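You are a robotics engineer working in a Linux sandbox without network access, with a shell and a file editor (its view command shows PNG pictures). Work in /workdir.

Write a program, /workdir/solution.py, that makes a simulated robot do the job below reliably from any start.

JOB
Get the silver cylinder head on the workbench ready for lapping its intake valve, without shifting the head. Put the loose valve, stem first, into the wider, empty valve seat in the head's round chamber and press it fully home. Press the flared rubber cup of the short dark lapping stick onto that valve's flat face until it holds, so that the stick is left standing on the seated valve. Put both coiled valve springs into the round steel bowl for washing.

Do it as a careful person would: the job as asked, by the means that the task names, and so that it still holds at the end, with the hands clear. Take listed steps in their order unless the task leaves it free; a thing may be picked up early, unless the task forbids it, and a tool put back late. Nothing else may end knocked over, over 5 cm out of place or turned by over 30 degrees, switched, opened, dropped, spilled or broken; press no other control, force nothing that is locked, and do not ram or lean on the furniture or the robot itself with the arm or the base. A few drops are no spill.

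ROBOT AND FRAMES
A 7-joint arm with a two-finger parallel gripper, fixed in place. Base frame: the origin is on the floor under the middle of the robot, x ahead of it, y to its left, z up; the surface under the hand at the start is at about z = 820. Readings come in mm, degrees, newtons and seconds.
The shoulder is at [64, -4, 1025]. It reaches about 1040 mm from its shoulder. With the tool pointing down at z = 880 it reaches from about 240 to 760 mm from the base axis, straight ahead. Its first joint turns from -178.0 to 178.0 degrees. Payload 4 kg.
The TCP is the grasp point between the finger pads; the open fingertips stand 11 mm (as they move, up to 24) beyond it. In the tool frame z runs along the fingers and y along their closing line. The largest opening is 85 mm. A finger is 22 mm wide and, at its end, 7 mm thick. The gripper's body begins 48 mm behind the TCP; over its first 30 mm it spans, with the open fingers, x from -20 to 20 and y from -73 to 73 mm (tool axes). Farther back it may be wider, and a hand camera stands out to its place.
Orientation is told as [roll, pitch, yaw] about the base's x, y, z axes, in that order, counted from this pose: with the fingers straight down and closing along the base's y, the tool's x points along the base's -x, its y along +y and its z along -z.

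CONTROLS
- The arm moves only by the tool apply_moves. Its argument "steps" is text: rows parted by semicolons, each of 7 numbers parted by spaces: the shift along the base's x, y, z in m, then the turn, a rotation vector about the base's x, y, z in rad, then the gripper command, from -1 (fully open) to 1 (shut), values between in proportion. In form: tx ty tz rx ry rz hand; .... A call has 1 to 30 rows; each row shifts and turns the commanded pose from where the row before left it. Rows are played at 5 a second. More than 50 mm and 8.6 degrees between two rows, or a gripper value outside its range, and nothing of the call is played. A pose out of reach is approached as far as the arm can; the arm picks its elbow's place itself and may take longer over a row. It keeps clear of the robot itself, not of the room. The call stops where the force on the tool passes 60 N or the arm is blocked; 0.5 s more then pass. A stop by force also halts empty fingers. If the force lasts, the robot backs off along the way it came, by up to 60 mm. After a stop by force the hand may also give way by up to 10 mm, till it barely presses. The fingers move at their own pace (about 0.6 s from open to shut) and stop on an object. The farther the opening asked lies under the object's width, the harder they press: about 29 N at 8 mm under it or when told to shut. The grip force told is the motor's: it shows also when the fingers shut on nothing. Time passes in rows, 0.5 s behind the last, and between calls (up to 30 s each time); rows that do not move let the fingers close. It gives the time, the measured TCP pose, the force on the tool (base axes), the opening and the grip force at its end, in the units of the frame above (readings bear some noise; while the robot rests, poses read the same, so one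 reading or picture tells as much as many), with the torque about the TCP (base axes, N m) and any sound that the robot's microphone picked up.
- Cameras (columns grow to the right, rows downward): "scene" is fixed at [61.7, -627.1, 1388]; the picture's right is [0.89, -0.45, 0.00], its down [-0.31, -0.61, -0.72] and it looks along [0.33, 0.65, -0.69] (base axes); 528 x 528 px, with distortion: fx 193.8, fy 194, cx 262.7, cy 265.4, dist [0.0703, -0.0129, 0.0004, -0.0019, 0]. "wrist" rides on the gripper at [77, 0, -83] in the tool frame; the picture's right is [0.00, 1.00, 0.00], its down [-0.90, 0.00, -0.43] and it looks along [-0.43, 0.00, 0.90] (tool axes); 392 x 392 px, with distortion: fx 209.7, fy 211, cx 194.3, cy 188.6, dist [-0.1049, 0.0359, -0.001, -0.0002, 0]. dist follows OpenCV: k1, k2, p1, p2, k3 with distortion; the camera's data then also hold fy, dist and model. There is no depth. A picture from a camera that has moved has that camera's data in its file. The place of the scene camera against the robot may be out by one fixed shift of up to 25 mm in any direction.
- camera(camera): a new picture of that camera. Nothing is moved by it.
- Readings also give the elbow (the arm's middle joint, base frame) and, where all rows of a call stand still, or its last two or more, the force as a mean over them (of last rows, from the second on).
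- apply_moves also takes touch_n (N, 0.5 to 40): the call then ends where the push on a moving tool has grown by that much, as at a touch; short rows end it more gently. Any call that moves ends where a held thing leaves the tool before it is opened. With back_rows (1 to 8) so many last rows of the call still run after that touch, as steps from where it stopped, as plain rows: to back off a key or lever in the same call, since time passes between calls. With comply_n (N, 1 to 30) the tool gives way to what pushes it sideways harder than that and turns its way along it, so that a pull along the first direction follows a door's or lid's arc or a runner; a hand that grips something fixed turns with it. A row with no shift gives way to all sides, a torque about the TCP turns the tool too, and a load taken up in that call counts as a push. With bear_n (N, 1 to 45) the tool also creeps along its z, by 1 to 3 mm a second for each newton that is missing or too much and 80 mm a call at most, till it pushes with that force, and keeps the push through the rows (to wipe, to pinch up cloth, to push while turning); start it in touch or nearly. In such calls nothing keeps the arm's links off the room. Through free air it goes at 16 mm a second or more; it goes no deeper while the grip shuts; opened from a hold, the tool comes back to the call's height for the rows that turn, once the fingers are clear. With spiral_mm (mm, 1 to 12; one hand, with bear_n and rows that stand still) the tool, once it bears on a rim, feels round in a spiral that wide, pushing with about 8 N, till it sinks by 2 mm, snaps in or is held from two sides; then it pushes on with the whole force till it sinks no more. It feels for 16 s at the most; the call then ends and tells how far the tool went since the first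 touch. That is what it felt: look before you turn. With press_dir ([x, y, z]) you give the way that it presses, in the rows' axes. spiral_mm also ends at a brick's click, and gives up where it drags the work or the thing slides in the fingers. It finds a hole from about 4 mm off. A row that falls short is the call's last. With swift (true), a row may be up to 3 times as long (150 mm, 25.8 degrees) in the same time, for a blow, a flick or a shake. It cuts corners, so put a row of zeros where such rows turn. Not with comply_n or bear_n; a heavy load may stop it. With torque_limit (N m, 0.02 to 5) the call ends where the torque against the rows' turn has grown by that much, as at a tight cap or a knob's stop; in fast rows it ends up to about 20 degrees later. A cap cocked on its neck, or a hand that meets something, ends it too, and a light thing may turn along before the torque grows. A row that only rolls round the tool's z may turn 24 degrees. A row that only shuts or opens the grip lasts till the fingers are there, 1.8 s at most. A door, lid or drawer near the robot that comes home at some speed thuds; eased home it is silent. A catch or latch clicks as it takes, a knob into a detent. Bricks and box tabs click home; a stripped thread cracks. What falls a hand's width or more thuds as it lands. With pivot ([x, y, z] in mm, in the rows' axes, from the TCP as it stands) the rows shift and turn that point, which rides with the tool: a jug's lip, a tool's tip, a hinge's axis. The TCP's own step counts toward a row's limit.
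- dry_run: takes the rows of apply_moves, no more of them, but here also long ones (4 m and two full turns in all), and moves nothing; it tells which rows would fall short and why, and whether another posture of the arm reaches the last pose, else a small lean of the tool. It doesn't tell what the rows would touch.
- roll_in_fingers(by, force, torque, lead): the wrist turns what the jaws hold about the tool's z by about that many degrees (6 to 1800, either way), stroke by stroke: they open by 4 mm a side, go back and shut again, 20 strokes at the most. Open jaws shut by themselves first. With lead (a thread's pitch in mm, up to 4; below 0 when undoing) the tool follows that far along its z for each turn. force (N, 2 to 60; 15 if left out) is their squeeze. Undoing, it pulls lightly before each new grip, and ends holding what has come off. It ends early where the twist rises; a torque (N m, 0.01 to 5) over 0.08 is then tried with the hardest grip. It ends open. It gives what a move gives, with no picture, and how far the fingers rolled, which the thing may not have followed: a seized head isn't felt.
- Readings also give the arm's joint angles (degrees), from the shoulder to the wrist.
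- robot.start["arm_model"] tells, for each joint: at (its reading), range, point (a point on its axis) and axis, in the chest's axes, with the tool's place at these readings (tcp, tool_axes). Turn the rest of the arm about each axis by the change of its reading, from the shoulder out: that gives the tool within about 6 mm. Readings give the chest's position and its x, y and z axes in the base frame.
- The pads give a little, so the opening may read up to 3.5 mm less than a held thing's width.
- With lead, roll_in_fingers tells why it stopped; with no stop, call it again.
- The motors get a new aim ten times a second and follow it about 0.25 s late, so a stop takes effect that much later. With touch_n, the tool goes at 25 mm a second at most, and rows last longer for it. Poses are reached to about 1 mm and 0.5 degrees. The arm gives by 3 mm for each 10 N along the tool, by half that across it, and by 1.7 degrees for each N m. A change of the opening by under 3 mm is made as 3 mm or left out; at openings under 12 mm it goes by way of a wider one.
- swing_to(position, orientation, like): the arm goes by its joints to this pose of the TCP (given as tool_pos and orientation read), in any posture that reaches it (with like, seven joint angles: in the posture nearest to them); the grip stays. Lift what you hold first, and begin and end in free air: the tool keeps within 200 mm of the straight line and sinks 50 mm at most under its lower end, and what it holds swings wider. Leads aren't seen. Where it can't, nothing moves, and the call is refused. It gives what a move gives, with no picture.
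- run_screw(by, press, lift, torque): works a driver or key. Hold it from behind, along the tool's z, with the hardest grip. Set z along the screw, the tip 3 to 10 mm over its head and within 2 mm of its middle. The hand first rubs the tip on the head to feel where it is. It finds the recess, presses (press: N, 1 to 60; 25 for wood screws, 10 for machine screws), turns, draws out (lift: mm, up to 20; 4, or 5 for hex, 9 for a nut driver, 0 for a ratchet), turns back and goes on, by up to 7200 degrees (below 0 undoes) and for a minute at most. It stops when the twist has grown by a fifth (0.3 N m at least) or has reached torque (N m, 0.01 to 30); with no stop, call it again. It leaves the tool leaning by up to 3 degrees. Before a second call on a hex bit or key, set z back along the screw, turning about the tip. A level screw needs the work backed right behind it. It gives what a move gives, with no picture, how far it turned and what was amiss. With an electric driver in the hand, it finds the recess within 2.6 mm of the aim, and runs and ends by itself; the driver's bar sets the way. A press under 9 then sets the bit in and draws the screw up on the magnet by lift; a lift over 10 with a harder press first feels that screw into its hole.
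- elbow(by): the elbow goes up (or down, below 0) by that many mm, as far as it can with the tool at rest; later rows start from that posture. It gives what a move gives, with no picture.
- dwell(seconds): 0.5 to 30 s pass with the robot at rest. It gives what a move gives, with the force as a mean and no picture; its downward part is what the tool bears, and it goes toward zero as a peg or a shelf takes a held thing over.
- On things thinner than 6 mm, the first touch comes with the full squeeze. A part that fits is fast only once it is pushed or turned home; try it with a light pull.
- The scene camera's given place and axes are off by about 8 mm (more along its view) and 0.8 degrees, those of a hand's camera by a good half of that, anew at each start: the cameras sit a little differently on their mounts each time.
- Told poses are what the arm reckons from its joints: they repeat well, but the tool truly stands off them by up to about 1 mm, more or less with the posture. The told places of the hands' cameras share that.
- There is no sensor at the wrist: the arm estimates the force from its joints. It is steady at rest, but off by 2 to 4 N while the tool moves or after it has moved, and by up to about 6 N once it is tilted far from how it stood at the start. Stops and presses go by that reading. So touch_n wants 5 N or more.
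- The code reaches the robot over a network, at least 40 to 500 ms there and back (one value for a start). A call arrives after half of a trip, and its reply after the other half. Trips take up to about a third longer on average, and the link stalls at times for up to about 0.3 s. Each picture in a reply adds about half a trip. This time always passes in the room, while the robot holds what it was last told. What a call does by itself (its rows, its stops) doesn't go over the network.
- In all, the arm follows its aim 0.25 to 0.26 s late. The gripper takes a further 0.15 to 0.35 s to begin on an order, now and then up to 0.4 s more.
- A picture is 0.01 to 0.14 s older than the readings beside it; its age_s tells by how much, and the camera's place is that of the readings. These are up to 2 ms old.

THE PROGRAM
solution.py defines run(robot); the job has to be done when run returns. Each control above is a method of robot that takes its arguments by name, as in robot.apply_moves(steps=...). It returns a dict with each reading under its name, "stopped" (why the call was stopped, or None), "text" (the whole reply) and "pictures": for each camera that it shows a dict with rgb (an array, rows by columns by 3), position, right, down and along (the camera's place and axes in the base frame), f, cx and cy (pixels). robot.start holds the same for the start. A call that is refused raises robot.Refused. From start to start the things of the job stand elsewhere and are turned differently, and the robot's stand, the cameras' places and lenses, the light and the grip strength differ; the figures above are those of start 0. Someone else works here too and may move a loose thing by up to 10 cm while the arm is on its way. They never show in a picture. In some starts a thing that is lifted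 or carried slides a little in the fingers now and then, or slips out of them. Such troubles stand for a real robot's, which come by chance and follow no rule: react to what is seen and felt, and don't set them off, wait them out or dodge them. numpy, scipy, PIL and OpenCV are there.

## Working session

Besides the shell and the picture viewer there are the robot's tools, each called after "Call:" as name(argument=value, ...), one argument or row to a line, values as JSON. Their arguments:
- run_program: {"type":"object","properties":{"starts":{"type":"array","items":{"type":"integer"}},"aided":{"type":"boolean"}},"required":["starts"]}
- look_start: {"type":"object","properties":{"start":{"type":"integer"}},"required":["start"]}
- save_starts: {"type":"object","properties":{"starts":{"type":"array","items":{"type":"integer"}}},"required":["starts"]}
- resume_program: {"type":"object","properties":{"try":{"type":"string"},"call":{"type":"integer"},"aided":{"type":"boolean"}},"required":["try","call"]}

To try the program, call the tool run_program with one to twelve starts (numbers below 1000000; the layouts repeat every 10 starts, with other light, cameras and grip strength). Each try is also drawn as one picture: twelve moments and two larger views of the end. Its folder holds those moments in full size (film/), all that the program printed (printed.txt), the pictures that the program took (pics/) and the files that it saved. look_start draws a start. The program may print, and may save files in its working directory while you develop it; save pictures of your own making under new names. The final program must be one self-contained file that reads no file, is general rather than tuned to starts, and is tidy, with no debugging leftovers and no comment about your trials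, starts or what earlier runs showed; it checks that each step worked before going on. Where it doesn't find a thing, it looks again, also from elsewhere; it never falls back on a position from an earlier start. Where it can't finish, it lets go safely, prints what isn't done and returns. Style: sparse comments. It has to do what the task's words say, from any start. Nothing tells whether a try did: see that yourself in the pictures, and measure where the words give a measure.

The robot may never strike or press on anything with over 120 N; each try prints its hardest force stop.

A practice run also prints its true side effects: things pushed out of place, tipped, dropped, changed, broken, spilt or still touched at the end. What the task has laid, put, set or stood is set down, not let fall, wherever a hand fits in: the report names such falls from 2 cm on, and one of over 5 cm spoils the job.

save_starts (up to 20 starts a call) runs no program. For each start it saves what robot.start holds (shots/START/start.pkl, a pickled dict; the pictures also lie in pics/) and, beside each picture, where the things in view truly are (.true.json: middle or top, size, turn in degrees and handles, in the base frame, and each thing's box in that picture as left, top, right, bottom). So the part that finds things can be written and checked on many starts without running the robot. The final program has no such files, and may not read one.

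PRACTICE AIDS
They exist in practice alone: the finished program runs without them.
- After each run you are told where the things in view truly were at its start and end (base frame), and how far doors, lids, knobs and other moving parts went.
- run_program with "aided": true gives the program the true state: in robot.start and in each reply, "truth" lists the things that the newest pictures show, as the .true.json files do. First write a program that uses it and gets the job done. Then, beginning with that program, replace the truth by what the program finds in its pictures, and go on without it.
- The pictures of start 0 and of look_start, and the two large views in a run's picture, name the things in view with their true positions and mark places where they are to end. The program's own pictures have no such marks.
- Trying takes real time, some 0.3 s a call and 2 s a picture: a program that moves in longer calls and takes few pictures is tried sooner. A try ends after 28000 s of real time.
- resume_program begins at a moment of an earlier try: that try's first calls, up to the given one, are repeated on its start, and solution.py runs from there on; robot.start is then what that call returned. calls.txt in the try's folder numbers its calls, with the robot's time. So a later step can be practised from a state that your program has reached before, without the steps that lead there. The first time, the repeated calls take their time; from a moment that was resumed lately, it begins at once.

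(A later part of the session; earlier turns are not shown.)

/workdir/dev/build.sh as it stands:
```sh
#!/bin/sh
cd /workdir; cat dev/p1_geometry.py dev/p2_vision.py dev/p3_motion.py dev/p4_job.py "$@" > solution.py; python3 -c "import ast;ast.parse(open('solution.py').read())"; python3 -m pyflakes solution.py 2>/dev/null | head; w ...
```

```bash
cd /workdir; cat dev/trace.py; cat dev/force.py; cat dev/off3.py; cat dev/off2.py; cat tmp/u7.py; cat dev/show.py
```

```text
# ======== development trace (not part of the final program)
import json as _json, time as _time, pickle as _pickle
np.set_printoptions(precision=2, suppress=True, linewidth=220)
_S = dict(depth=0, truth={}, pics=[], t=0, stack=[], job=None, cpu=_time.process_time())
_NAMES = {'valve': 'intake valve', 'stick': 'lapping stick', 'spring': 'valve spring'}
def _f(v):
    if isinstance(v, Part):
        s = '%s/%s %s %.2f' % (v.kind, 'S' if v.standing else 'L%d' % v.rest.pitch, np.r_[v.middle, wrap(v.x[2])].round(1), v.score)
        ts = _S['truth'].get(_NAMES[v.kind])
        if ts: s += ' err%s' % min((v.middle - t['centre'] for t in ts), key=np.linalg.norm).round(1)
        return '<' + s + '>'
    if isinstance(v, View): return 'V%d' % getattr(v, 'n', -1)
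    if isinstance(v, np.ndarray) and v.shape == (3, 3):
        return 'R(%.0f,%.1f)' % (wrap(yaw_of(v)), -np.degrees(np.arctan2(v[2, 0], -v[2, 2])))
    if isinstance(v, (list, tuple)): return '[' + ', '.join(_f(a) for a in v[:3 if v and isinstance(v[0], Part) else 6]) + ']'
    if isinstance(v, (float, np.floating)): return '%.2f' % v
    return str(v)
import builtins as _b
def _say(*a):
    with open('trace.txt', 'a') as f: f.write('%6.1f ' % _S['t'] + ' ' * _S['depth'] + ' '.join(_f(x) for x in a) + '\n')
def print(*a): _b.print(*a); _say('PRINT', *a)
def _wrapm(cls, name, pre=True, post=None):
    f = getattr(cls, name)
    @functools.wraps(f)
    def g(self, *a, **k):
        if pre: _say(name, *a)
        _S['depth'] += 1; _S['stack'].append(name)
        try: r = f(self, *a, **k)
        finally: _S['depth'] -= 1; _S['stack'].pop()
        if r is not None or post: _say(' =', name, *([] if pre else a), '->', r, *(post(self, *a) if post else ()))
        return r
    setattr(cls, name, g)
_take = Arm.take
def _take2(self, r):
    _S['t'] = r['t']; _S['reply'] = r
    if _S['job'] and ('heard' in r['text'] or 'reach' in r['text'] or (r['stopped'] and 'as much as was asked' not in r['stopped'])):
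        _say('!!', r['tool_pos'], r['ft_force'], r['finger_gap'], [l[:110] for l in r['text'].split('\n') if not l.startswith(('t:', 'tool_pos', 'orient', 'ft_', 'finger', 'gripper_f', 'joint', 'elbow', 'chest', 'truth'))])
    _take(self, r)
Arm.take = _take2
def _view(self):
    r = self.robot.camera(camera='wrist'); pic = r['pictures']['wrist']; cur = {}
    for t in r.get('truth') or []: cur.setdefault(t['name'], []).append(t)
    _S['truth'].update(cur)
    v = View(pic, self.p, self.R, self.gap, self.camera); v.n = len(_S['pics']) + 1
    _S['pics'].append(dict(n=v.n, tag='/'.join(_S['stack']), p=self.p.tolist(), R=self.R.tolist(), gap=self.gap, t=_S['t'], q=_S['reply']['joint angles'], truth=r.get('truth'), fix=self.camera.fix.tolist(),
        held=None if not self.held else [self.held.part.kind] + self.held.x.tolist(), head=None if self.bench.head is None else self.bench.head.tolist(),
        place=self.camera.place.tolist(), axes=self.camera.axes.tolist(), res=(np.array(pic['position']) - self.p - self.R @ self.camera.place).tolist()))
    _json.dump(_S['pics'], open('log.json', 'w'))
    if v.n > _S.get('limit', 130): raise _Enough
    return v
Arm.view = _view
def _held_err(self, *a):
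    job = _S['job']; ts = _S['truth'].get(_NAMES[self.part.kind]); top, axis = self.pose(); v = a[0][-1]
    mid = v.p + v.R @ (top + axis * self.body.length / 2)
    return [self.x] + ([] if not ts else ['err', mid - ts[0]['centre'], 'tilt', ts[0]['tilt'], np.degrees(np.arccos(-(v.R @ axis)[2]))])
for _n in ('find_head', 'seat_valve', 'stand_stick', 'wash_springs', 'fetch', 'inspect', 'grasp', 'put_aside', 'line_up', 'find_guide', 'press_valve', 'lower_into_bowl', 'unwind', 'look_into_bowl'):
    _wrapm(Job, _n)
for _n in ('candidates', 'rough_bowls', 'bowl_in', 'seat_is_filled', 'stick_stands', 'refit_head', 'sweep'):
    _wrapm(Job, _n, False)
_wrapm(Job, 'calibrate', False, lambda s, *a: [s.bench.head, s.arm.camera.fix])
_wrapm(Job, 'find_tray', False, lambda s, *a: [s.bench.tray])
_wrapm(Job, 'set_down', True)
_wrapm(Held, 'measure', False, _held_err)
_wrapm(Part, 'fit', False) if False else None
_wrapm(Arm, 'sink', False, lambda s, *a: [s.p, _S['reply']['ft_force']])
_wrapm(Arm, 'feel', False, lambda s, *a: [s.p, _S['reply']['ft_force']])
_wrapm(Arm, 'press', False, lambda s, *a: [s.p, _S['reply']['ft_force']])
_wrapm(Arm, 'grip', False, lambda s, *a: [s.gap, s.p, s.R])
_fit = Part.fit
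def _fit2(self, views, *a):
    r = _fit(self, views, *a)
    if _S['stack'][-1] in ('grasp', 'stick_stands'): _say('fit', views, self)
    return r
Part.fit = _fit2
_init = Job.__init__
def _init2(self, robot):
    _init(self, robot); _S['job'] = self
Job.__init__ = _init2
_run = run
class _Enough(Exception): pass
def run(robot):
    try: _run(robot)
    except _Enough: print('GAVE UP (picture limit)')
    print('cpu', round(_time.process_time() - _S['cpu']), 'pics', len(_S['pics']))


# ======== development: drops made on purpose, to practise the recovery
_DROPS = dict(valve=1, stick=1, spring=1)
_S['limit'] = 150
_play = Arm.play
def _play2(self, rows, **options):
    if 'rng' not in _S: _S['rng'] = np.random.default_rng(int(self.robot.start['pictures']['wrist']['rgb'].astype(np.int64).sum()) + 1); _S['todo'] = dict(_DROPS)
    kind = self.held and self.held.part.kind
    if kind and _S['todo'].get(kind) and not options and np.linalg.norm(np.array(rows)[:, :3], axis=1).sum() > 0.1:
        _S['todo'][kind] -= 1
        n = int(_S['rng'].uniform(0.05, 1) * len(rows))
        hand = [1.0] * n + [0.0] * 3 + [1.0] * 5
        rows = (list(rows[:n]) + [STILL] * 8)
        for i in range(0, len(rows), 30):
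            r = self.robot.apply_moves(steps=';'.join(' '.join('%.6f' % v for v in (*a, h)) for a, h in list(zip(rows, hand))[i:i + 30]))
        _say('FORCED DROP', kind, r['tool_pos'])
        self.take(self.robot.dwell(seconds=1))
        return
    _play(self, rows, **options)
Arm.play = _play2
exec(open('/workdir/dev/off2.py').read())
exec(open('/workdir/dev/p3_motion.py').read()+open('/workdir/dev/p4_job.py').read())
import glob
def views_of(run):
    """Views of a traced run, by their numbers."""
    run=run if '/' in run else '/workdir/runs/'+run
    L=json.load(open(run+'/log.json')); fs=sorted(glob.glob(run+'/pics/*wrist.png'))
    fs=fs[len(fs)-len(L):] if len(fs)>len(L) else fs
    cam=mkcam(L[-1]['fix']); cam.place=np.array(L[-1]['place']); cam.axes=np.array(L[-1]['axes']); out={}; known={}
    for e,f in zip(L,fs):
        w=pic(f); v=View(w,np.array(e['p']),np.array(e['R']),e['gap'],cam); v.raw=w['rgb']; v.tag=e['tag']; v.e=e; v.n=e['n']; v.f_=f; cur={}
        for t in e['truth'] or []: cur.setdefault(t['name'],[]).append(t)
        known={**known,**cur}; e['T']=known; e['cur']=cur; out[e['n']]=v
    return out
import sys,json,time,types; sys.path.insert(0,'/workdir/dev')
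exec(open('/workdir/dev/p1_geometry.py').read()+open('/workdir/dev/p2_vision.py').read())
from data import *
np.set_printoptions(precision=2,suppress=True,linewidth=200)
M=Rot.from_matrix(np.array([[0,1,0],[-0.9026,0,-0.4305],[-0.4305,0,0.9026]]).T).as_matrix()
cal=json.load(open('/workdir/tmp/cal1.json'))
def mkcam(fix=None):
    c=Camera.__new__(Camera); c.place=np.array([77,0,-83.]); c.axes=M; c.fix=np.zeros(6) if fix is None else np.array(fix); return c
def mk(e,cam):
    w=e['pic']; A=Rot.from_matrix(np.array([w['right'],w['down'],w['along']]).T).as_matrix(); R=A@M.T
    v=View(w,np.array(w['position'])-R@[77,0,-83],R,e['gap'],cam); v.raw=w['rgb']; v.tag=e['tag']; v.e=e
    return v
def draw(v,pts=(),k=3,box=None,label=None):
    im=cv2.resize(v.raw[...,::-1].copy(),None,fx=k,fy=k,interpolation=cv2.INTER_CUBIC)
    for uv,col in pts:
        for p in np.reshape(uv,(-1,2)):
            if np.abs(p).max()<2000: cv2.circle(im,tuple(int(a) for a in np.round(((p+0.5)*k-0.5)*16)),12,col,-1,cv2.LINE_AA,4)
    if box is not None:
        c,h=box; im=cv2.getRectSubPix(im,(2*h*k,2*h*k),tuple(float(a) for a in np.round((np.array(c)+.5)*k)+.5))
    if label: cv2.putText(im,label,(3,14),0,0.45,(0,255,255),1)
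    return im
def sheet(ims,cols,out='/workdir/tmp/a.png'):
    ims=list(ims)
    while len(ims)%cols: ims.append(np.zeros_like(ims[0]))
    cv2.imwrite(out,np.vstack([np.hstack(ims[i:i+cols]) for i in range(0,len(ims),cols)]))
exec(open('/workdir/dev/off3.py').read())
def fg(v,k=51):
    def excess(a,scale):
        u=np.clip(a*scale+128,0,255).astype(np.uint8); return a-(cv2.medianBlur(u,k)-128.0)/scale
    rgb=v.rgb
    tone=np.log((rgb.mean(2)+10)/90); tint=np.log((rgb[...,2]+12)/(rgb[...,0]+12))
    dark=-excess(tone,50); grey=excess(tint,150)
    return np.clip(np.maximum(dark,0)/0.55+np.maximum(grey,0)/0.24-0.3,0,1)
ims=[]
for run,ns in (('021_start42',(14,105,2)),('021_start44',(15,12)),('021_start49',(16,28)),('020_start43',(25,)),('019_start8',(30,13)),('020_start41',(32,33,36,46,27))):
    Vs=views_of(run)
    for n in ns:
        v=Vs[n]
        a=v.raw[...,::-1]; b=np.repeat((255*fg(v)).astype(np.uint8)[...,None],3,2)
        ims.append(np.vstack([a[:270],b[:270]]))
sheet(ims,5)
import json,sys,glob,cv2,numpy as np
# show.py cols size run:n,n,n-m run:tagword ...
cols,size=int(sys.argv[1]),int(sys.argv[2]); ims=[]
for a in sys.argv[3:]:
    run,sel=a.split(':')
    for d in sorted(glob.glob('/workdir/runs/'+run)):
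        L=json.load(open(d+'/log.json')); fs=sorted(glob.glob(d+'/pics/*wrist.png')); fs=fs[len(fs)-len(L):]; ns=[]
        for s in sel.split(','):
            if s[0].isdigit(): r=s.split('-'); ns+=range(int(r[0]),int(r[-1])+1)
            else: ns+=[e['n'] for e in L if e['tag'].endswith(s)]
        for n in ns:
            if n>len(L): continue
            i=cv2.resize(cv2.imread(fs[n-1]),(size,size),interpolation=cv2.INTER_CUBIC); cv2.putText(i,'%s V%d %s'%(d.split('start')[-1],n,L[n-1]['tag'].split('/')[-1]),(3,14),0,0.45,(0,255,255),1); ims.append(i)
while len(ims)%cols: ims.append(np.zeros_like(ims[0]))
cv2.imwrite('/workdir/tmp/a.png',np.vstack([np.hstack(ims[i:i+cols]) for i in range(0,len(ims),cols)]))
```

View /workdir/tmp/a.png

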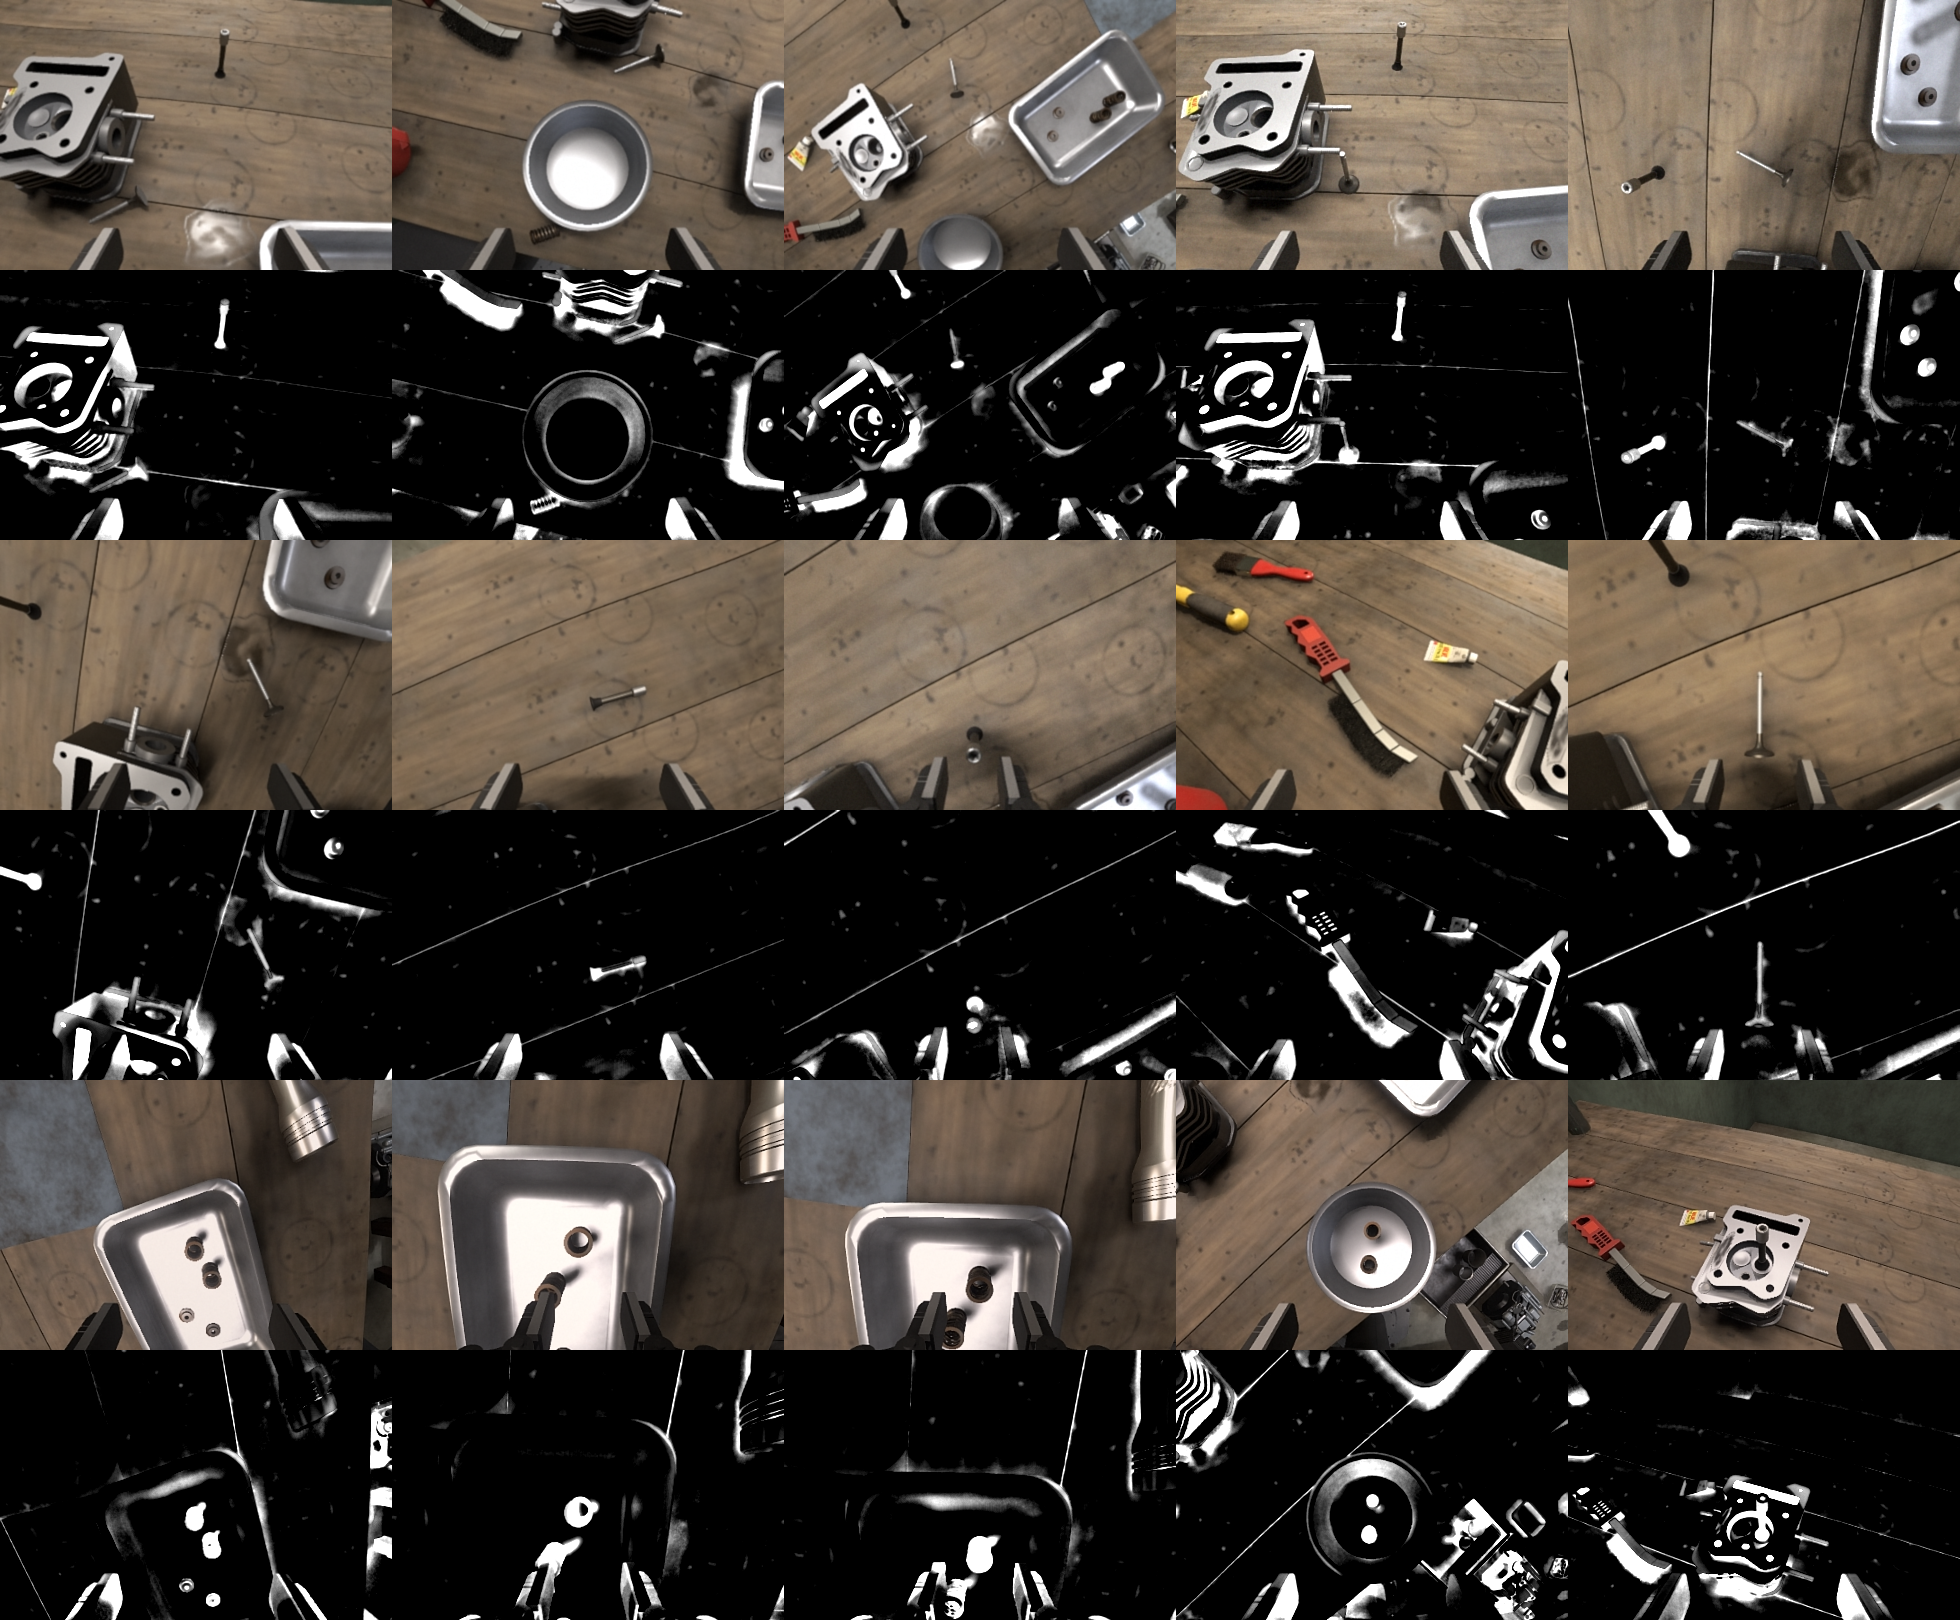

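View /workdir/start0/pics/000_scene.png

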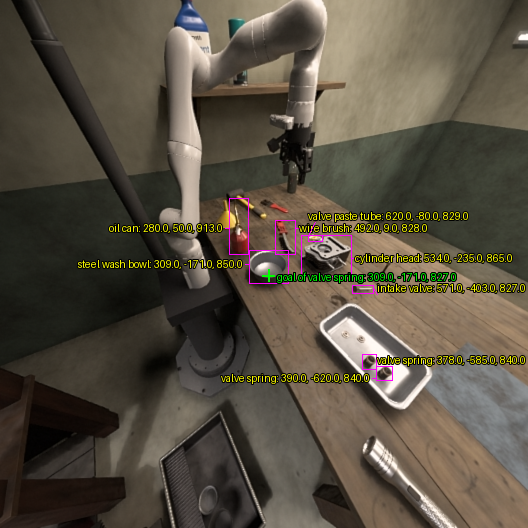

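```bash
cd /workdir; dev/build.sh dev/trace.py
```

```text
1252 solution.py
```

Call:
run_program(
  starts=[50,51,52,53,54,55,56,57,58,59,60,63],
  aided=true,
)

```text
start 50: the program ran to its end; ended at 761 s after 401 calls; force stops 0; side effects: none; picture: runs/022_start50/film.png
truly, at the start (base frame, mm): intake valve middle [571.0, -403.0, 827.0], turned 105.0 degrees; valve spring middle [390.0, -620.0, 840.0], turned 90.0 degrees; steel wash bowl middle [309.0, -171.0, 850.0], turned -26.0 degrees; valve spring middle [378.0, -585.0, 840.0], turned 130.0 degrees; exhaust valve middle [523.0, -218.0, 867.0], turned -180.0 degrees; cylinder head middle [534.0, -235.0, 865.0], turned 180.0 degrees; oil can middle [280.0, 50.0, 913.0], turned -110.0 degrees
truly, at the end (base frame, mm): intake valve middle [571.0, -403.0, 827.0], turned 105.0 degrees; intake valve guide top [523.0, -244.0, 834.0], turned 180.0 degrees; valve spring middle [390.0, -620.0, 840.0], turned 90.0 degrees; steel wash bowl middle [309.0, -171.0, 850.0], turned -26.0 degrees; valve spring middle [378.0, -585.0, 840.0], turned 130.0 degrees; lapping stick middle [700.0, -380.0, 853.0], turned 90.0 degrees; cylinder head middle [534.0, -235.0, 865.0], turned 180.0 degrees; exhaust valve middle [523.0, -218.0, 867.0], turned -180.0 degrees; spring retainer middle [420.0, -530.0, 826.0], turned 90.0 degrees; spring retainer middle [390.0, -500.0, 826.0], turned 90.0 degrees; steel valve tray middle [400.0, -560.0, 842.0], turned 96.0 degrees; valve paste tube middle [620.0, -81.0, 829.0], turned 115.0 degrees; cotton rag middle [572.0, -776.0, 821.0], its own corners [[680.0, -883.0, 822.0], [679.0, -667.0, 822.0], [461.0, -668.0, 821.0], [465.0, -888.0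, 822.0]], 98% lying open; wire brush middle [492.0, 9.0, 828.0], turned 70.0 degrees
seat_valve: the valve is not to be found
seat_valve: the valve is not to be found
seat_valve: the valve is not to be found
GAVE UP (picture limit)
cpu 146 pics 131

start 51: the program ran to its end; ended at 356 s after 212 calls; force stops 0; side effects: none; picture: runs/022_start51/film.png
truly, at the start (base frame, mm): intake valve middle [688.0, 190.0, 827.0], turned 150.0 degrees; valve spring middle [714.0, -92.0, 840.0], turned 135.0 degrees; steel wash bowl middle [393.0, 21.0, 850.0], turned 74.0 degrees; valve spring middle [681.0, -76.0, 840.0], turned 175.0 degrees; exhaust valve middle [524.0, 287.0, 867.0], turned -135.0 degrees; cylinder head middle [544.0, 282.0, 865.0], turned -135.0 degrees; oil can middle [162.0, 304.0, 913.0], turned -65.0 degrees; wire brush middle [341.0, 424.0, 828.0], turned 115.0 degrees; tube cap middle [521.0, 437.0, 830.0], turned 160.0 degrees; valve paste tube middle [495.0, 452.0, 829.0], turned 160.0 degrees; spring retainer middle [629.0, -7.0, 826.0], turned 135.0 degrees
truly, at the end (base frame, mm): valve spring middle [373.0, 22.0, 842.0], turned 147.0 degrees; steel wash bowl middle [393.0, 21.0, 850.0], turned 74.0 degrees; valve spring middle [415.0, 22.0, 842.0], turned -174.0 degrees; spring retainer middle [629.0, -7.0, 826.0], turned 135.0 degrees; lapping stick middle [542.0, 268.0, 935.0], turned 142.0 degrees; oil can middle [162.0, 304.0, 913.0], turned -65.0 degrees; spring retainer middle [672.0, -7.0, 826.0], turned 135.0 degrees; steel valve tray middle [679.0, -42.0, 842.0], turned 141.0 degrees; cylinder head middle [544.0, 282.0, 865.0], turned -135.0 degrees
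truly, parts that move: left workbench drawer slides from 0 (shut) to 320 (open) mm: 0 at the start, 0 to 0 on the way, 0 at the end
All done.
cpu 69 pics 41

start 52: the program ran to its end; ended at 401 s after 212 calls; force stops 0; side effects: none; picture: runs/022_start52/film.png
truly, at the start (base frame, mm): intake valve middle [688.0, 190.0, 827.0], turned 150.0 degrees; intake valve guide top [542.0, 268.0, 834.0], turned -135.0 degrees; valve spring middle [714.0, -92.0, 840.0], turned 135.0 degrees; steel wash bowl middle [395.0, 109.0, 850.0], turned -70.0 degrees; valve spring middle [681.0, -76.0, 840.0], turned 175.0 degrees
truly, at the end (base frame, mm): intake valve middle [542.0, 268.0, 867.0], turned 78.0 degrees; valve spring middle [410.0, 121.0, 842.0], turned 177.0 degrees; steel wash bowl middle [395.0, 109.0, 850.0], turned -69.0 degrees; valve spring middle [375.0, 99.0, 842.0], turned 176.0 degrees; lapping stick middle [542.0, 268.0, 935.0], turned 141.0 degrees; exhaust valve middle [524.0, 287.0, 867.0], turned -135.0 degrees; oil can middle [163.0, 304.0, 913.0], turned -65.0 degrees; cylinder head middle [544.0, 282.0, 865.0], turned -135.0 degrees; spring retainer middle [629.0, -7.0, 826.0], turned 135.0 degrees; spring retainer middle [672.0, -7.0, 826.0], turned 135.0 degrees; steel valve tray middle [679.0, -42.0, 842.0], turned 141.0 degrees; wire brush middle [341.0, 424.0, 828.0], turned 115.0 degrees; tube cap middle [521.0, 437.0, 830.0], turned 160.0 degrees; valve paste tube middle [495.0, 452.0, 829.0], turned 160.0 degrees
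truly, parts that move: left workbench drawer slides from 0 (shut) to 320 (open) mm: 0 at the start, 0 to 0 on the way, 0 at the end
All done.
cpu 69 pics 41

start 53: the program ran to its end; ended at 427 s after 225 calls; force stops 0; side effects: none; picture: runs/022_start53/film.png
truly, at the start (base frame, mm): intake valve middle [724.0, 225.0, 827.0], turned 150.0 degrees; valve spring middle [750.0, -57.0, 840.0], turned 135.0 degrees; steel wash bowl middle [441.0, 149.0, 850.0], turned -130.0 degrees; valve spring middle [716.0, -40.0, 840.0], turned 175.0 degrees; spring retainer middle [665.0, 28.0, 826.0], turned 135.0 degrees; steel valve tray middle [714.0, -7.0, 842.0], turned 141.0 degrees; spring retainer middle [707.0, 28.0, 826.0], turned 135.0 degrees; torch middle [771.0, -247.0, 842.0], turned 150.0 degrees; cylinder head middle [579.0, 317.0, 865.0], turned -135.0 degrees
truly, at the end (base frame, mm): intake valve middle [578.0, 304.0, 867.0], turned 80.0 degrees; valve spring middle [459.0, 162.0, 842.0], turned 163.0 degrees; steel wash bowl middle [441.0, 149.0, 850.0], turned -130.0 degrees; valve spring middle [425.0, 141.0, 842.0], turned 167.0 degrees; lapping stick middle [577.0, 304.0, 935.0], turned 142.0 degrees; cylinder head middle [579.0, 317.0, 865.0], turned -135.0 degrees; spring retainer middle [665.0, 28.0, 826.0], turned 135.0 degrees; oil can middle [198.0, 340.0, 913.0], turned -65.0 degrees; spring retainer middle [707.0, 28.0, 826.0], turned 135.0 degrees; steel valve tray middle [714.0, -7.0, 842.0], turned 141.0 degrees; wire brush middle [377.0, 460.0, 828.0], turned 115.0 degrees; valve paste tube middle [531.0, 488.0, 829.0], turned 160.0 degrees
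truly, parts that move: left workbench drawer slides from 0 (shut) to 320 (open) mm: 0 at the start, 0 to 0 on the way, 0 at the end
All done.
cpu 76 pics 44

start 54: the program ran to its end; ended at 404 s after 221 calls; force stops 0; side effects: none; picture: runs/022_start54/film.png
truly, at the start (base frame, mm): intake valve middle [571.0, -353.0, 827.0], turned 105.0 degrees; valve spring middle [390.0, -570.0, 840.0], turned 90.0 degrees; steel wash bowl middle [318.0, -165.0, 850.0], turned 111.0 degrees; valve spring middle [378.0, -535.0, 840.0], turned 130.0 degrees; spring retainer middle [390.0, -450.0, 826.0], turned 90.0 degrees
truly, at the end (base frame, mm): intake valve middle [523.0, -194.0, 867.0], turned 32.0 degrees; valve spring middle [337.0, -174.0, 842.0], turned 125.0 degrees; steel wash bowl middle [318.0, -165.0, 850.0], turned 111.0 degrees; valve spring middle [301.0, -154.0, 842.0], turned 112.0 degrees; lapping stick middle [523.0, -194.0, 935.0], turned 95.0 degrees; oil can middle [280.0, 100.0, 913.0], turned -110.0 degrees; cylinder head middle [534.0, -185.0, 865.0], turned -180.0 degrees; spring retainer middle [390.0, -450.0, 826.0], turned 90.0 degrees; wire brush middle [492.0, 59.0, 828.0], turned 70.0 degrees; spring retainer middle [420.0, -480.0, 826.0], turned 90.0 degrees; steel valve tray middle [400.0, -510.0, 842.0], turned 96.0 degrees; valve paste tube middle [620.0, -31.0, 829.0], turned 115.0 degrees
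All done.
cpu 70 pics 41

start 55: the program ran to its end; ended at 563 s after 329 calls; force stops 0; side effects: none; picture: runs/022_start55/film.png
truly, at the start (base frame, mm): intake valve middle [571.0, -353.0, 827.0], turned 105.0 degrees; valve spring middle [390.0, -570.0, 840.0], turned 90.0 degrees; steel wash bowl middle [279.0, -233.0, 850.0], turned -128.0 degrees; valve spring middle [378.0, -535.0, 840.0], turned 130.0 degrees; exhaust valve middle [523.0, -167.0, 867.0], turned -180.0 degrees; cylinder head middle [534.0, -185.0, 865.0], turned -180.0 degrees; wire brush middle [492.0, 59.0, 828.0], turned 70.0 degrees; tube cap middle [628.0, -59.0, 830.0], turned 115.0 degrees; valve paste tube middle [620.0, -30.0, 829.0], turned 115.0 degrees; oil can middle [280.0, 100.0, 913.0], turned -110.0 degrees; lapping stick middle [700.0, -330.0, 853.0], turned 90.0 degrees
truly, at the end (base frame, mm): valve spring middle [288.0, -247.0, 842.0], turned 110.0 degrees; steel wash bowl middle [279.0, -233.0, 850.0], turned -128.0 degrees; valve spring middle [268.0, -213.0, 842.0], turned 112.0 degrees; lapping stick middle [523.0, -193.0, 935.0], turned 96.0 degrees; oil can middle [280.0, 100.0, 913.0], turned -110.0 degrees; spring retainer middle [390.0, -450.0, 826.0], turned 90.0 degrees; cylinder head middle [534.0, -185.0, 865.0], turned -180.0 degrees; spring retainer middle [420.0, -480.0, 826.0], turned 90.0 degrees; steel valve tray middle [400.0, -510.0, 842.0], turned 96.0 degrees; wire brush middle [492.0, 59.0, 828.0], turned 70.0 degrees
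seat_valve: the valve slipped out of the fingers
seat_valve: the valve slipped out of the fingers
All done.
cpu 93 pics 62

start 56: the program ran to its end; ended at 381 s after 231 calls; force stops 0; side effects: none; picture: runs/022_start56/film.png
truly, at the start (base frame, mm): intake valve middle [571.0, -353.0, 827.0], turned 105.0 degrees; valve spring middle [390.0, -570.0, 840.0], turned 90.0 degrees; steel wash bowl middle [332.0, -169.0, 850.0], turned -172.0 degrees; valve spring middle [378.0, -535.0, 840.0], turned 130.0 degrees; spring retainer middle [390.0, -450.0, 826.0], turned 90.0 degrees; exhaust valve middle [523.0, -168.0, 867.0], turned -180.0 degrees; steel valve tray middle [400.0, -510.0, 842.0], turned 96.0 degrees; spring retainer middle [420.0, -480.0, 826.0], turned 90.0 degrees; cylinder head middle [534.0, -185.0, 865.0], turned 180.0 degrees
truly, at the end (base frame, mm): intake valve middle [523.0, -193.0, 868.0], turned 31.0 degrees; valve spring middle [352.0, -180.0, 842.0], turned 128.0 degrees; steel wash bowl middle [332.0, -169.0, 850.0], turned -173.0 degrees; valve spring middle [315.0, -159.0, 842.0], turned 107.0 degrees; lapping stick middle [523.0, -194.0, 935.0], turned 96.0 degrees; exhaust valve middle [523.0, -168.0, 867.0], turned 180.0 degrees; oil can middle [280.0, 100.0, 913.0], turned -110.0 degrees; cylinder head middle [534.0, -185.0, 865.0], turned -180.0 degrees; spring retainer middle [390.0, -450.0, 826.0], turned 90.0 degrees; wire brush middle [492.0, 59.0, 828.0], turned 70.0 degrees; spring retainer middle [420.0, -480.0, 826.0], turned 90.0 degrees; steel valve tray middle [400.0, -510.0, 842.0], turned 96.0 degrees; valve paste tube middle [620.0, -31.0, 829.0], turned 115.0 degrees
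All done.
cpu 71 pics 41

start 57: the program ran to its end; ended at 384 s after 220 calls; force stops 0; side effects: none; picture: runs/022_start57/film.png
truly, at the start (base frame, mm): intake valve middle [571.0, -403.0, 827.0], turned 105.0 degrees; valve spring middle [390.0, -620.0, 840.0], turned 90.0 degrees; steel wash bowl middle [284.0, -297.0, 850.0], turned 35.0 degrees; valve spring middle [378.0, -585.0, 840.0], turned 130.0 degrees; exhaust valve middle [523.0, -217.0, 867.0], turned -180.0 degrees; cylinder head middle [534.0, -235.0, 865.0], turned -180.0 degrees; spring retainer middle [390.0, -500.0, 826.0], turned 90.0 degrees; spring retainer middle [420.0, -530.0, 826.0], turned 90.0 degrees; steel valve tray middle [400.0, -560.0, 842.0], turned 96.0 degrees; oil can middle [280.0, 50.0, 913.0], turned -110.0 degrees; lapping stick middle [700.0, -380.0, 853.0], turned 90.0 degrees
truly, at the end (base frame, mm): valve spring middle [274.0, -278.0, 842.0], turned 106.0 degrees; steel wash bowl middle [284.0, -297.0, 850.0], turned 35.0 degrees; valve spring middle [297.0, -316.0, 842.0], turned 160.0 degrees; lapping stick middle [523.0, -243.0, 935.0], turned 94.0 degrees; spring retainer middle [390.0, -500.0, 826.0], turned 90.0 degrees; exhaust valve middle [523.0, -217.0, 867.0], turned -180.0 degrees; cylinder head middle [534.0, -235.0, 865.0], turned -180.0 degrees; oil can middle [280.0, 50.0, 913.0], turned -110.0 degrees; spring retainer middle [420.0, -530.0, 826.0], turned 90.0 degrees; steel valve tray middle [400.0, -560.0, 842.0], turned 96.0 degrees; wire brush middle [492.0, 9.0, 828.0], turned 70.0 degrees
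All done.
cpu 78 pics 43

start 58: the program ran to its end; ended at 472 s after 229 calls; force stops 0; side effects: none; picture: runs/022_start58/film.png
truly, at the start (base frame, mm): intake valve middle [571.0, -353.0, 827.0], turned 105.0 degrees; valve spring middle [390.0, -570.0, 840.0], turned 90.0 degrees; steel wash bowl middle [335.0, -229.0, 850.0], turned -90.0 degrees; valve spring middle [378.0, -535.0, 840.0], turned 130.0 degrees; oil can middle [280.0, 100.0, 913.0], turned -110.0 degrees; exhaust valve middle [523.0, -168.0, 867.0], turned -180.0 degrees; cylinder head middle [534.0, -185.0, 865.0], turned 180.0 degrees; wire brush middle [492.0, 59.0, 828.0], turned 70.0 degrees; valve paste tube middle [620.0, -31.0, 829.0], turned 115.0 degrees; tube cap middle [628.0, -59.0, 830.0], turned 115.0 degrees; funnel middle [300.0, 310.0, 882.0], turned 90.0 degrees
truly, at the end (base frame, mm): intake valve middle [523.0, -193.0, 868.0], turned 29.0 degrees; valve spring middle [317.0, -218.0, 842.0], turned 52.0 degrees; steel wash bowl middle [335.0, -229.0, 850.0], turned -90.0 degrees; valve spring middle [355.0, -238.0, 842.0], turned 106.0 degrees; lapping stick middle [523.0, -194.0, 935.0], turned 96.0 degrees; exhaust valve middle [523.0, -168.0, 867.0], turned 180.0 degrees; cylinder head middle [534.0, -185.0, 865.0], turned -180.0 degrees; spring retainer middle [390.0, -450.0, 826.0], turned 90.0 degrees; oil can middle [280.0, 100.0, 913.0], turned -110.0 degrees; spring retainer middle [420.0, -480.0, 826.0], turned 90.0 degrees; steel valve tray middle [400.0, -510.0, 842.0], turned 96.0 degrees; wire brush middle [492.0, 59.0, 828.0], turned 70.0 degrees; valve paste tube middle [620.0, -31.0, 829.0], turned 115.0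 degrees
All done.
cpu 75 pics 44

start 59: the program ran to its end; ended at 421 s after 235 calls; force stops 0; side effects: none; picture: runs/022_start59/film.png
truly, at the start (base frame, mm): intake valve middle [688.0, 190.0, 827.0], turned 150.0 degrees; valve spring middle [714.0, -92.0, 840.0], turned 135.0 degrees; steel wash bowl middle [298.0, 114.0, 850.0], turned -72.0 degrees; valve spring middle [681.0, -76.0, 840.0], turned 175.0 degrees; exhaust valve middle [524.0, 287.0, 867.0], turned -135.0 degrees; cylinder head middle [544.0, 282.0, 865.0], turned -135.0 degrees; oil can middle [163.0, 304.0, 913.0], turned -65.0 degrees; spring retainer middle [629.0, -7.0, 826.0], turned 135.0 degrees; spring retainer middle [672.0, -7.0, 826.0], turned 135.0 degrees
truly, at the end (base frame, mm): intake valve guide top [542.0, 268.0, 834.0], turned -135.0 degrees; valve spring middle [279.0, 115.0, 842.0], turned 159.0 degrees; steel wash bowl middle [298.0, 114.0, 850.0], turned -72.0 degrees; valve spring middle [315.0, 124.0, 842.0], turned -130.0 degrees; oil can middle [163.0, 304.0, 913.0], turned -65.0 degrees; lapping stick middle [542.0, 268.0, 935.0], turned 136.0 degrees; cylinder head middle [544.0, 282.0, 865.0], turned -135.0 degrees; spring retainer middle [629.0, -7.0, 826.0], turned 135.0 degrees; wire brush middle [341.0, 424.0, 828.0], turned 115.0 degrees; spring retainer middle [672.0, -7.0, 826.0], turned 135.0 degrees
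truly, parts that move: left workbench drawer slides from 0 (shut) to 320 (open) mm: 0 at the start, 0 to 0 on the way, 0 at the end
seat_valve: the valve slipped out of the fingers
All done.
cpu 68 pics 44

start 60: the program ran to its end; ended at 560 s after 275 calls; force stops 0; side effects: none; picture: runs/022_start60/film.png
truly, at the start (base frame, mm): intake valve middle [571.0, -403.0, 827.0], turned 105.0 degrees; valve spring middle [390.0, -620.0, 840.0], turned 90.0 degrees; steel wash bowl middle [309.0, -171.0, 850.0], turned -26.0 degrees; valve spring middle [378.0, -585.0, 840.0], turned 130.0 degrees; exhaust valve middle [523.0, -217.0, 867.0], turned -180.0 degrees; cylinder head middle [534.0, -235.0, 865.0], turned -180.0 degrees; oil can middle [280.0, 50.0, 913.0], turned -110.0 degrees; tube cap middle [628.0, -109.0, 830.0], turned 115.0 degrees; wire brush middle [492.0, 9.0, 828.0], turned 70.0 degrees; valve paste tube middle [620.0, -80.0, 829.0], turned 115.0 degrees; spring retainer middle [390.0, -500.0, 826.0], turned 90.0 degrees; lapping stick middle [700.0, -380.0, 853.0], turned 90.0 degrees; spring retainer middle [420.0, -530.0, 826.0], turned 90.0 degrees; steel valve tray middle [400.0, -560.0, 842.0], turned 96.0 degrees
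truly, at the end (base frame, mm): intake valve middle [523.0, -243.0, 867.0], turned 27.0 degrees; valve spring middle [291.0, -159.0, 842.0], turned 124.0 degrees; steel wash bowl middle [309.0, -171.0, 850.0], turned -26.0 degrees; valve spring middle [329.0, -181.0, 842.0], turned -179.0 degrees; oil can middle [280.0, 53.0, 913.0], turned -105.0 degrees; lapping stick middle [523.0, -243.0, 935.0], turned 95.0 degrees; exhaust valve middle [523.0, -217.0, 867.0], turned -180.0 degrees; cylinder head middle [534.0, -235.0, 865.0], turned -180.0 degrees; wire brush middle [492.0, 9.0, 828.0], turned 70.0 degrees; spring retainer middle [390.0, -500.0, 826.0], turned 90.0 degrees; valve paste tube middle [620.0, -80.0, 829.0], turned 115.0 degrees; spring retainer middle [420.0, -530.0, 826.0], turned 90.0 degrees; steel valve tray middle [400.0, -560.0, 842.0], turned 96.0 degrees
All done.
cpu 112 pics 57

start 63: the program ran to its end; ended at 409 s after 244 calls; force stops 0; side effects: none; picture: runs/022_start63/film.png
truly, at the start (base frame, mm): intake valve middle [724.0, 225.0, 827.0], turned 150.0 degrees; valve spring middle [750.0, -57.0, 840.0], turned 135.0 degrees; steel wash bowl middle [441.0, 149.0, 850.0], turned -130.0 degrees; valve spring middle [716.0, -40.0, 840.0], turned 175.0 degrees; spring retainer middle [665.0, 28.0, 826.0], turned 135.0 degrees; steel valve tray middle [714.0, -7.0, 842.0], turned 141.0 degrees; spring retainer middle [707.0, 28.0, 826.0], turned 135.0 degrees; torch middle [771.0, -248.0, 842.0], turned 150.0 degrees
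truly, at the end (base frame, mm): intake valve middle [578.0, 304.0, 868.0], turned 82.0 degrees; valve spring middle [425.0, 141.0, 842.0], turned -178.0 degrees; steel wash bowl middle [441.0, 149.0, 850.0], turned -130.0 degrees; valve spring middle [459.0, 161.0, 842.0], turned -126.0 degrees; lapping stick middle [577.0, 304.0, 935.0], turned 139.0 degrees; cylinder head middle [579.0, 317.0, 865.0], turned -135.0 degrees; spring retainer middle [665.0, 28.0, 826.0], turned 135.0 degrees; oil can middle [198.0, 340.0, 913.0], turned -65.0 degrees; spring retainer middle [707.0, 28.0, 826.0], turned 135.0 degrees; steel valve tray middle [714.0, -7.0, 842.0], turned 141.0 degrees; wire brush middle [377.0, 460.0, 828.0], turned 115.0 degrees; valve paste tube middle [531.0, 488.0, 829.0], turned 160.0 degrees
truly, parts that move: left workbench drawer slides from 0 (shut) to 320 (open) mm: 0 at the start, 0 to 0 on the way, 0 at the end
stand_stick: the stick slipped out of the fingers
All done.
cpu 79 pics 44
```

```bash
cd /workdir; cut -c1-260 runs/022_start50/trace.txt | head -60; python3 dev/show.py 4 480 022_start50:1-4,11-18
```

```text
   0.0 find_head
   0.0  unwind
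  24.9   = sweep 460 -18 [40, 13, -14, -41] -> [V1, V2, V3, V4]
  53.7   = calibrate [V5, V6, V7, V8, V9] -> True [ 516.74 -236.3   908.64   -0.91] [ 0.94  3.57 -3.82  0.04 -0.89  0.88]
  53.7   = find_tray [V1, V2, V3, V4, V5, V6] -> None [ 389.01 -562.5   862.64   95.26]
  53.7   = rough_bowls [V1, V2, V3, V4, V5, V6] -> [[ 304.31 -174.18  877.64    0.  ]]
  53.7  = find_head -> True
  53.7 seat_valve
  62.7    = refit_head [V10] -> [ 517.21 -236.21  908.55   -0.97]
  62.7   = seat_is_filled -> False
  62.7  fetch valve
  62.7    = candidates valve [V1, V2, V3, V4, V5, V6] -> [<valve/L-8 [ 561.6 -408.5  826.1  -21.9] 0.64 err[-9.4 -5.5 -0.9]>, <valve/L-8 [ 343.7 -640.6  828.1   93.7] 0.24 err[-227.3 -237.6    1.1]>, <valve/L-8 [572.6 301.9 826.1  22.1] 0.19 err[  1.6 704.9  -
  62.7   inspect valve [ 561.65 -408.51  826.08]
  82.4     = candidates valve [V11, V12] [ 561.65 -408.51  838.64] -> [<valve/L-8 [ 567.5 -410.5  826.1  -21.2] 0.36 err[-3.5 -7.5 -0.9]>, <valve/L-8 [ 420.6 -461.4  828.1 -175.4] 0.12 err[-150.4  -58.4    1.1]>, <valve/L-8 [ 481.6 -403.5  826.1   88.1] 0.09 e
  82.4    = inspect -> []
 102.6    = sweep 460 -18 [40, 13, -14, -41] -> [V13, V14, V15, V16]
 102.6    = candidates valve [V13, V14, V15, V16] -> [<valve/L-8 [ 561.5 -409.2  826.1  -21.6] 0.69 err[-9.5 -6.2 -0.9]>, <valve/L-8 [ 345.1 -639.7  828.1   96.4] 0.26 err[-225.9 -236.7    1.1]>, <valve/L-8 [ 435.1 -496.1  828.1  -83.7] 0.25 err[-135.9  -93.1 
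 102.6   inspect valve [ 561.52 -409.24  826.08]
 119.0     = candidates valve [V17, V18] [ 561.52 -409.24  838.64] -> [<valve/L-8 [ 567.8 -410.6  826.1  -21.4] 0.37 err[-3.2 -7.6 -0.9]>, <valve/L-8 [ 421.4 -461.4  828.1 -176. ] 0.13 err[-149.6  -58.4    1.1]>, <valve/L-8 [ 481.7 -403.5  826.1   88. ] 0.12 e
 119.0    = inspect -> []
 119.0   inspect valve [ 345.08 -639.67  828.08]
 131.1     = find_tray [V19, V20] [ 345.08 -639.67  838.64] -> None [ 394.   -567.04  862.64   94.9 ]
 131.1     = candidates valve [V19, V20] [ 345.08 -639.67  838.64] -> [<valve/L-8 [ 244.8 -710.2  826.1  -71.7] 0.23 err[-326.2 -307.2   -0.9]>, <valve/L-8 [ 333.8 -645.7  828.1   95.1] 0.12 err[-237.2 -242.7    1.1]>, <valve/L-8 [ 360.1 -669.7  828.1    4.3] 
 131.1    = inspect -> []
 154.7    = sweep 560 -42 [-45, -20, 5, 30, 55] -> [V21, V22, V23, V24, V25]
 154.7    = candidates valve [V21, V22, V23, V24, V25] -> [<valve/L-8 [ 565.1 -406.5  826.1  -21.8] 0.53 err[-5.9 -3.5 -0.9]>, <valve/L-8 [513.2  26.4 826.1  67.4] 0.26 err[-57.8 429.4  -0.9]>, <valve/L-8 [ 438.4 -488.7  828.1  -84.2] 0.26 err[-132.6  -85.7   
 154.7   inspect valve [ 565.14 -406.46  826.08]
 172.1     = candidates valve [V26, V27] [ 565.14 -406.46  838.64] -> [<valve/L-8 [ 567.7 -410.3  826.1  -21. ] 0.37 err[-3.3 -7.3 -0.9]>, <valve/L-8 [ 420.6 -461.3  828.1 -176. ] 0.11 err[-150.4  -58.3    1.1]>, <valve/L-8 [ 481.9 -403.3  826.1   88.3] 0.10 e
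 172.1    = inspect -> []
 172.1   inspect valve [513.19  26.42 826.08]
 185.7     = candidates valve [V28, V29] [513.19  26.42 838.64] -> [<valve/L-8 [486.6  45.2 826.1  85.7] 0.17 err[-84.4 448.2  -0.9]>, <valve/L-8 [451.9 -81.4 826.1  61.1] 0.15 err[-119.1  321.6   -0.9]>, <valve/L-8 [528.3  33.3 826.1  69.2] 0.11 err[-42.7 436
 185.7    = inspect -> []
 210.1    = sweep 380 -12 [75, 45, 15, -15, -45, -70] -> [V30, V31, V32, V33, V34, V35]
 210.1    = candidates valve [V30, V31, V32, V33, V34, V35] -> [<valve/L-8 [ 559.6 -407.4  826.1  -21. ] 0.46 err[-11.4  -4.4  -0.9]>, <valve/L-8 [  29.8 -524.8  826.1   99.1] 0.29 err[-541.2 -121.8   -0.9]>, <valve/L-8 [250.6 256.6 826.1 -96.2] 0.25 err[-320.
 210.1   inspect valve [ 559.64 -407.4   826.08]
 225.6     = candidates valve [V36, V37] [ 559.64 -407.4   838.64] -> [<valve/L-8 [ 567.3 -410.4  826.1  -21.2] 0.37 err[-3.7 -7.4 -0.9]>, <valve/L-8 [ 421.4 -460.8  828.1 -175.3] 0.14 err[-149.6  -57.8    1.1]>, <valve/L-8 [ 481.6 -403.3  826.1   88.1] 0.09 e
 225.6    = inspect -> []
 225.6   inspect valve [  29.76 -524.8   826.08]
 238.9     = candidates valve [V38, V39] [  29.76 -524.8   838.64] -> [<valve/L-8 [ -99.4 -458.3  826.1   97.7] 0.40 err[-670.4  -55.3   -0.9]>]
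 238.9    = inspect -> [<valve/L-8 [ -99.4 -458.3  826.1   97.7] 0.40 err[-670.4  -55.3   -0.9]>]
 238.9   inspect valve [ -99.38 -458.34  826.08]
 248.0     = candidates valve [V40, V41] [ -99.38 -458.34  838.64] -> [<valve/L-8 [-245.5 -439.7  826.1    4.9] 0.14 err[-816.5  -36.7   -0.9]>, <valve/L-8 [-186.4 -526.   826.1   97. ] 0.13 err[-757.4 -123.    -0.9]>]
 248.0    = inspect -> []
 248.0 PRINT seat_valve: the valve is not to be found
 248.0 seat_valve
 254.8    = refit_head [V42] -> [ 517.17 -235.92  908.11   -0.9 ]
 254.8   = seat_is_filled -> False
 254.8  fetch valve
 254.8    = candidates valve [V1, V2, V3, V4, V5, V6] -> [<valve/L-8 [ 561.6 -408.5  826.1  -21.9] 0.64 err[-9.4 -5.5 -0.9]>, <valve/L-8 [ 343.7 -640.6  828.1   93.7] 0.24 err[-227.3 -237.6    1.1]>, <valve/L-8 [572.6 301.9 826.1  22.1] 0.19 err[  1.6 704.9  -
 254.8   inspect valve [ 561.65 -408.51  826.08]
 269.8     = candidates valve [V43, V44] [ 561.65 -408.51  838.64] -> [<valve/L-8 [ 567.7 -410.4  826.1  -21.2] 0.37 err[-3.3 -7.4 -0.9]>, <valve/L-8 [ 481.9 -403.3  826.1   88. ] 0.10 err[-89.1  -0.3  -0.9]>, <valve/L-8 [ 421.  -461.7  828.1 -176.9] 0.09 err[
 269.8    = inspect -> []
 289.3    = sweep 460 -18 [40, 13, -14, -41] -> [V45, V46, V47, V48]
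 289.3    = candidates valve [V45, V46, V47, V48] -> [<valve/L-8 [ 561.7 -409.   826.1  -21.9] 0.69 err[-9.3 -6.  -0.9]>, <valve/L-8 [ 344.7 -640.1  828.1   94.7] 0.26 err[-226.3 -237.1    1.1]>, <valve/L-8 [ 435.2 -495.9  828.1  -83.9] 0.25 err[-135.8  -92.9 
 289.3   inspect valve [ 561.66 -408.99  826.08]
 302.0     = candidates valve [V49, V50] [ 561.66 -408.99  838.64] -> [<valve/L-8 [ 567.5 -410.4  826.1  -21.3] 0.38 err[-3.5 -7.4 -0.9]>, <valve/L-8 [ 445.3 -454.7  826.1 -177.4] 0.11 err[-125.7  -51.7   -0.9]>, <valve/L-8 [ 481.8 -403.2  826.1   88.1] 0.09 e
 302.0    = inspect -> []
 302.0   inspect valve [ 344.74 -640.1   828.08]
 311.3     = find_tray [V51, V52] [ 344.74 -640.1   838.64] -> None [ 395.6  -554.65  862.64   94.95]
 311.3     = candidates valve [V51, V52] [ 344.74 -640.1   838.64] -> [<valve/L-8 [ 315.2 -662.7  826.1   98. ] 0.14 err[-255.8 -259.7   -0.9]>, <valve/L-8 [ 496.1 -660.9  826.1   92.7] 0.14 err[ -74.9 -257.9   -0.9]>, <valve/L-8 [ 245.3 -709.1  826.1  -71.5] 
```

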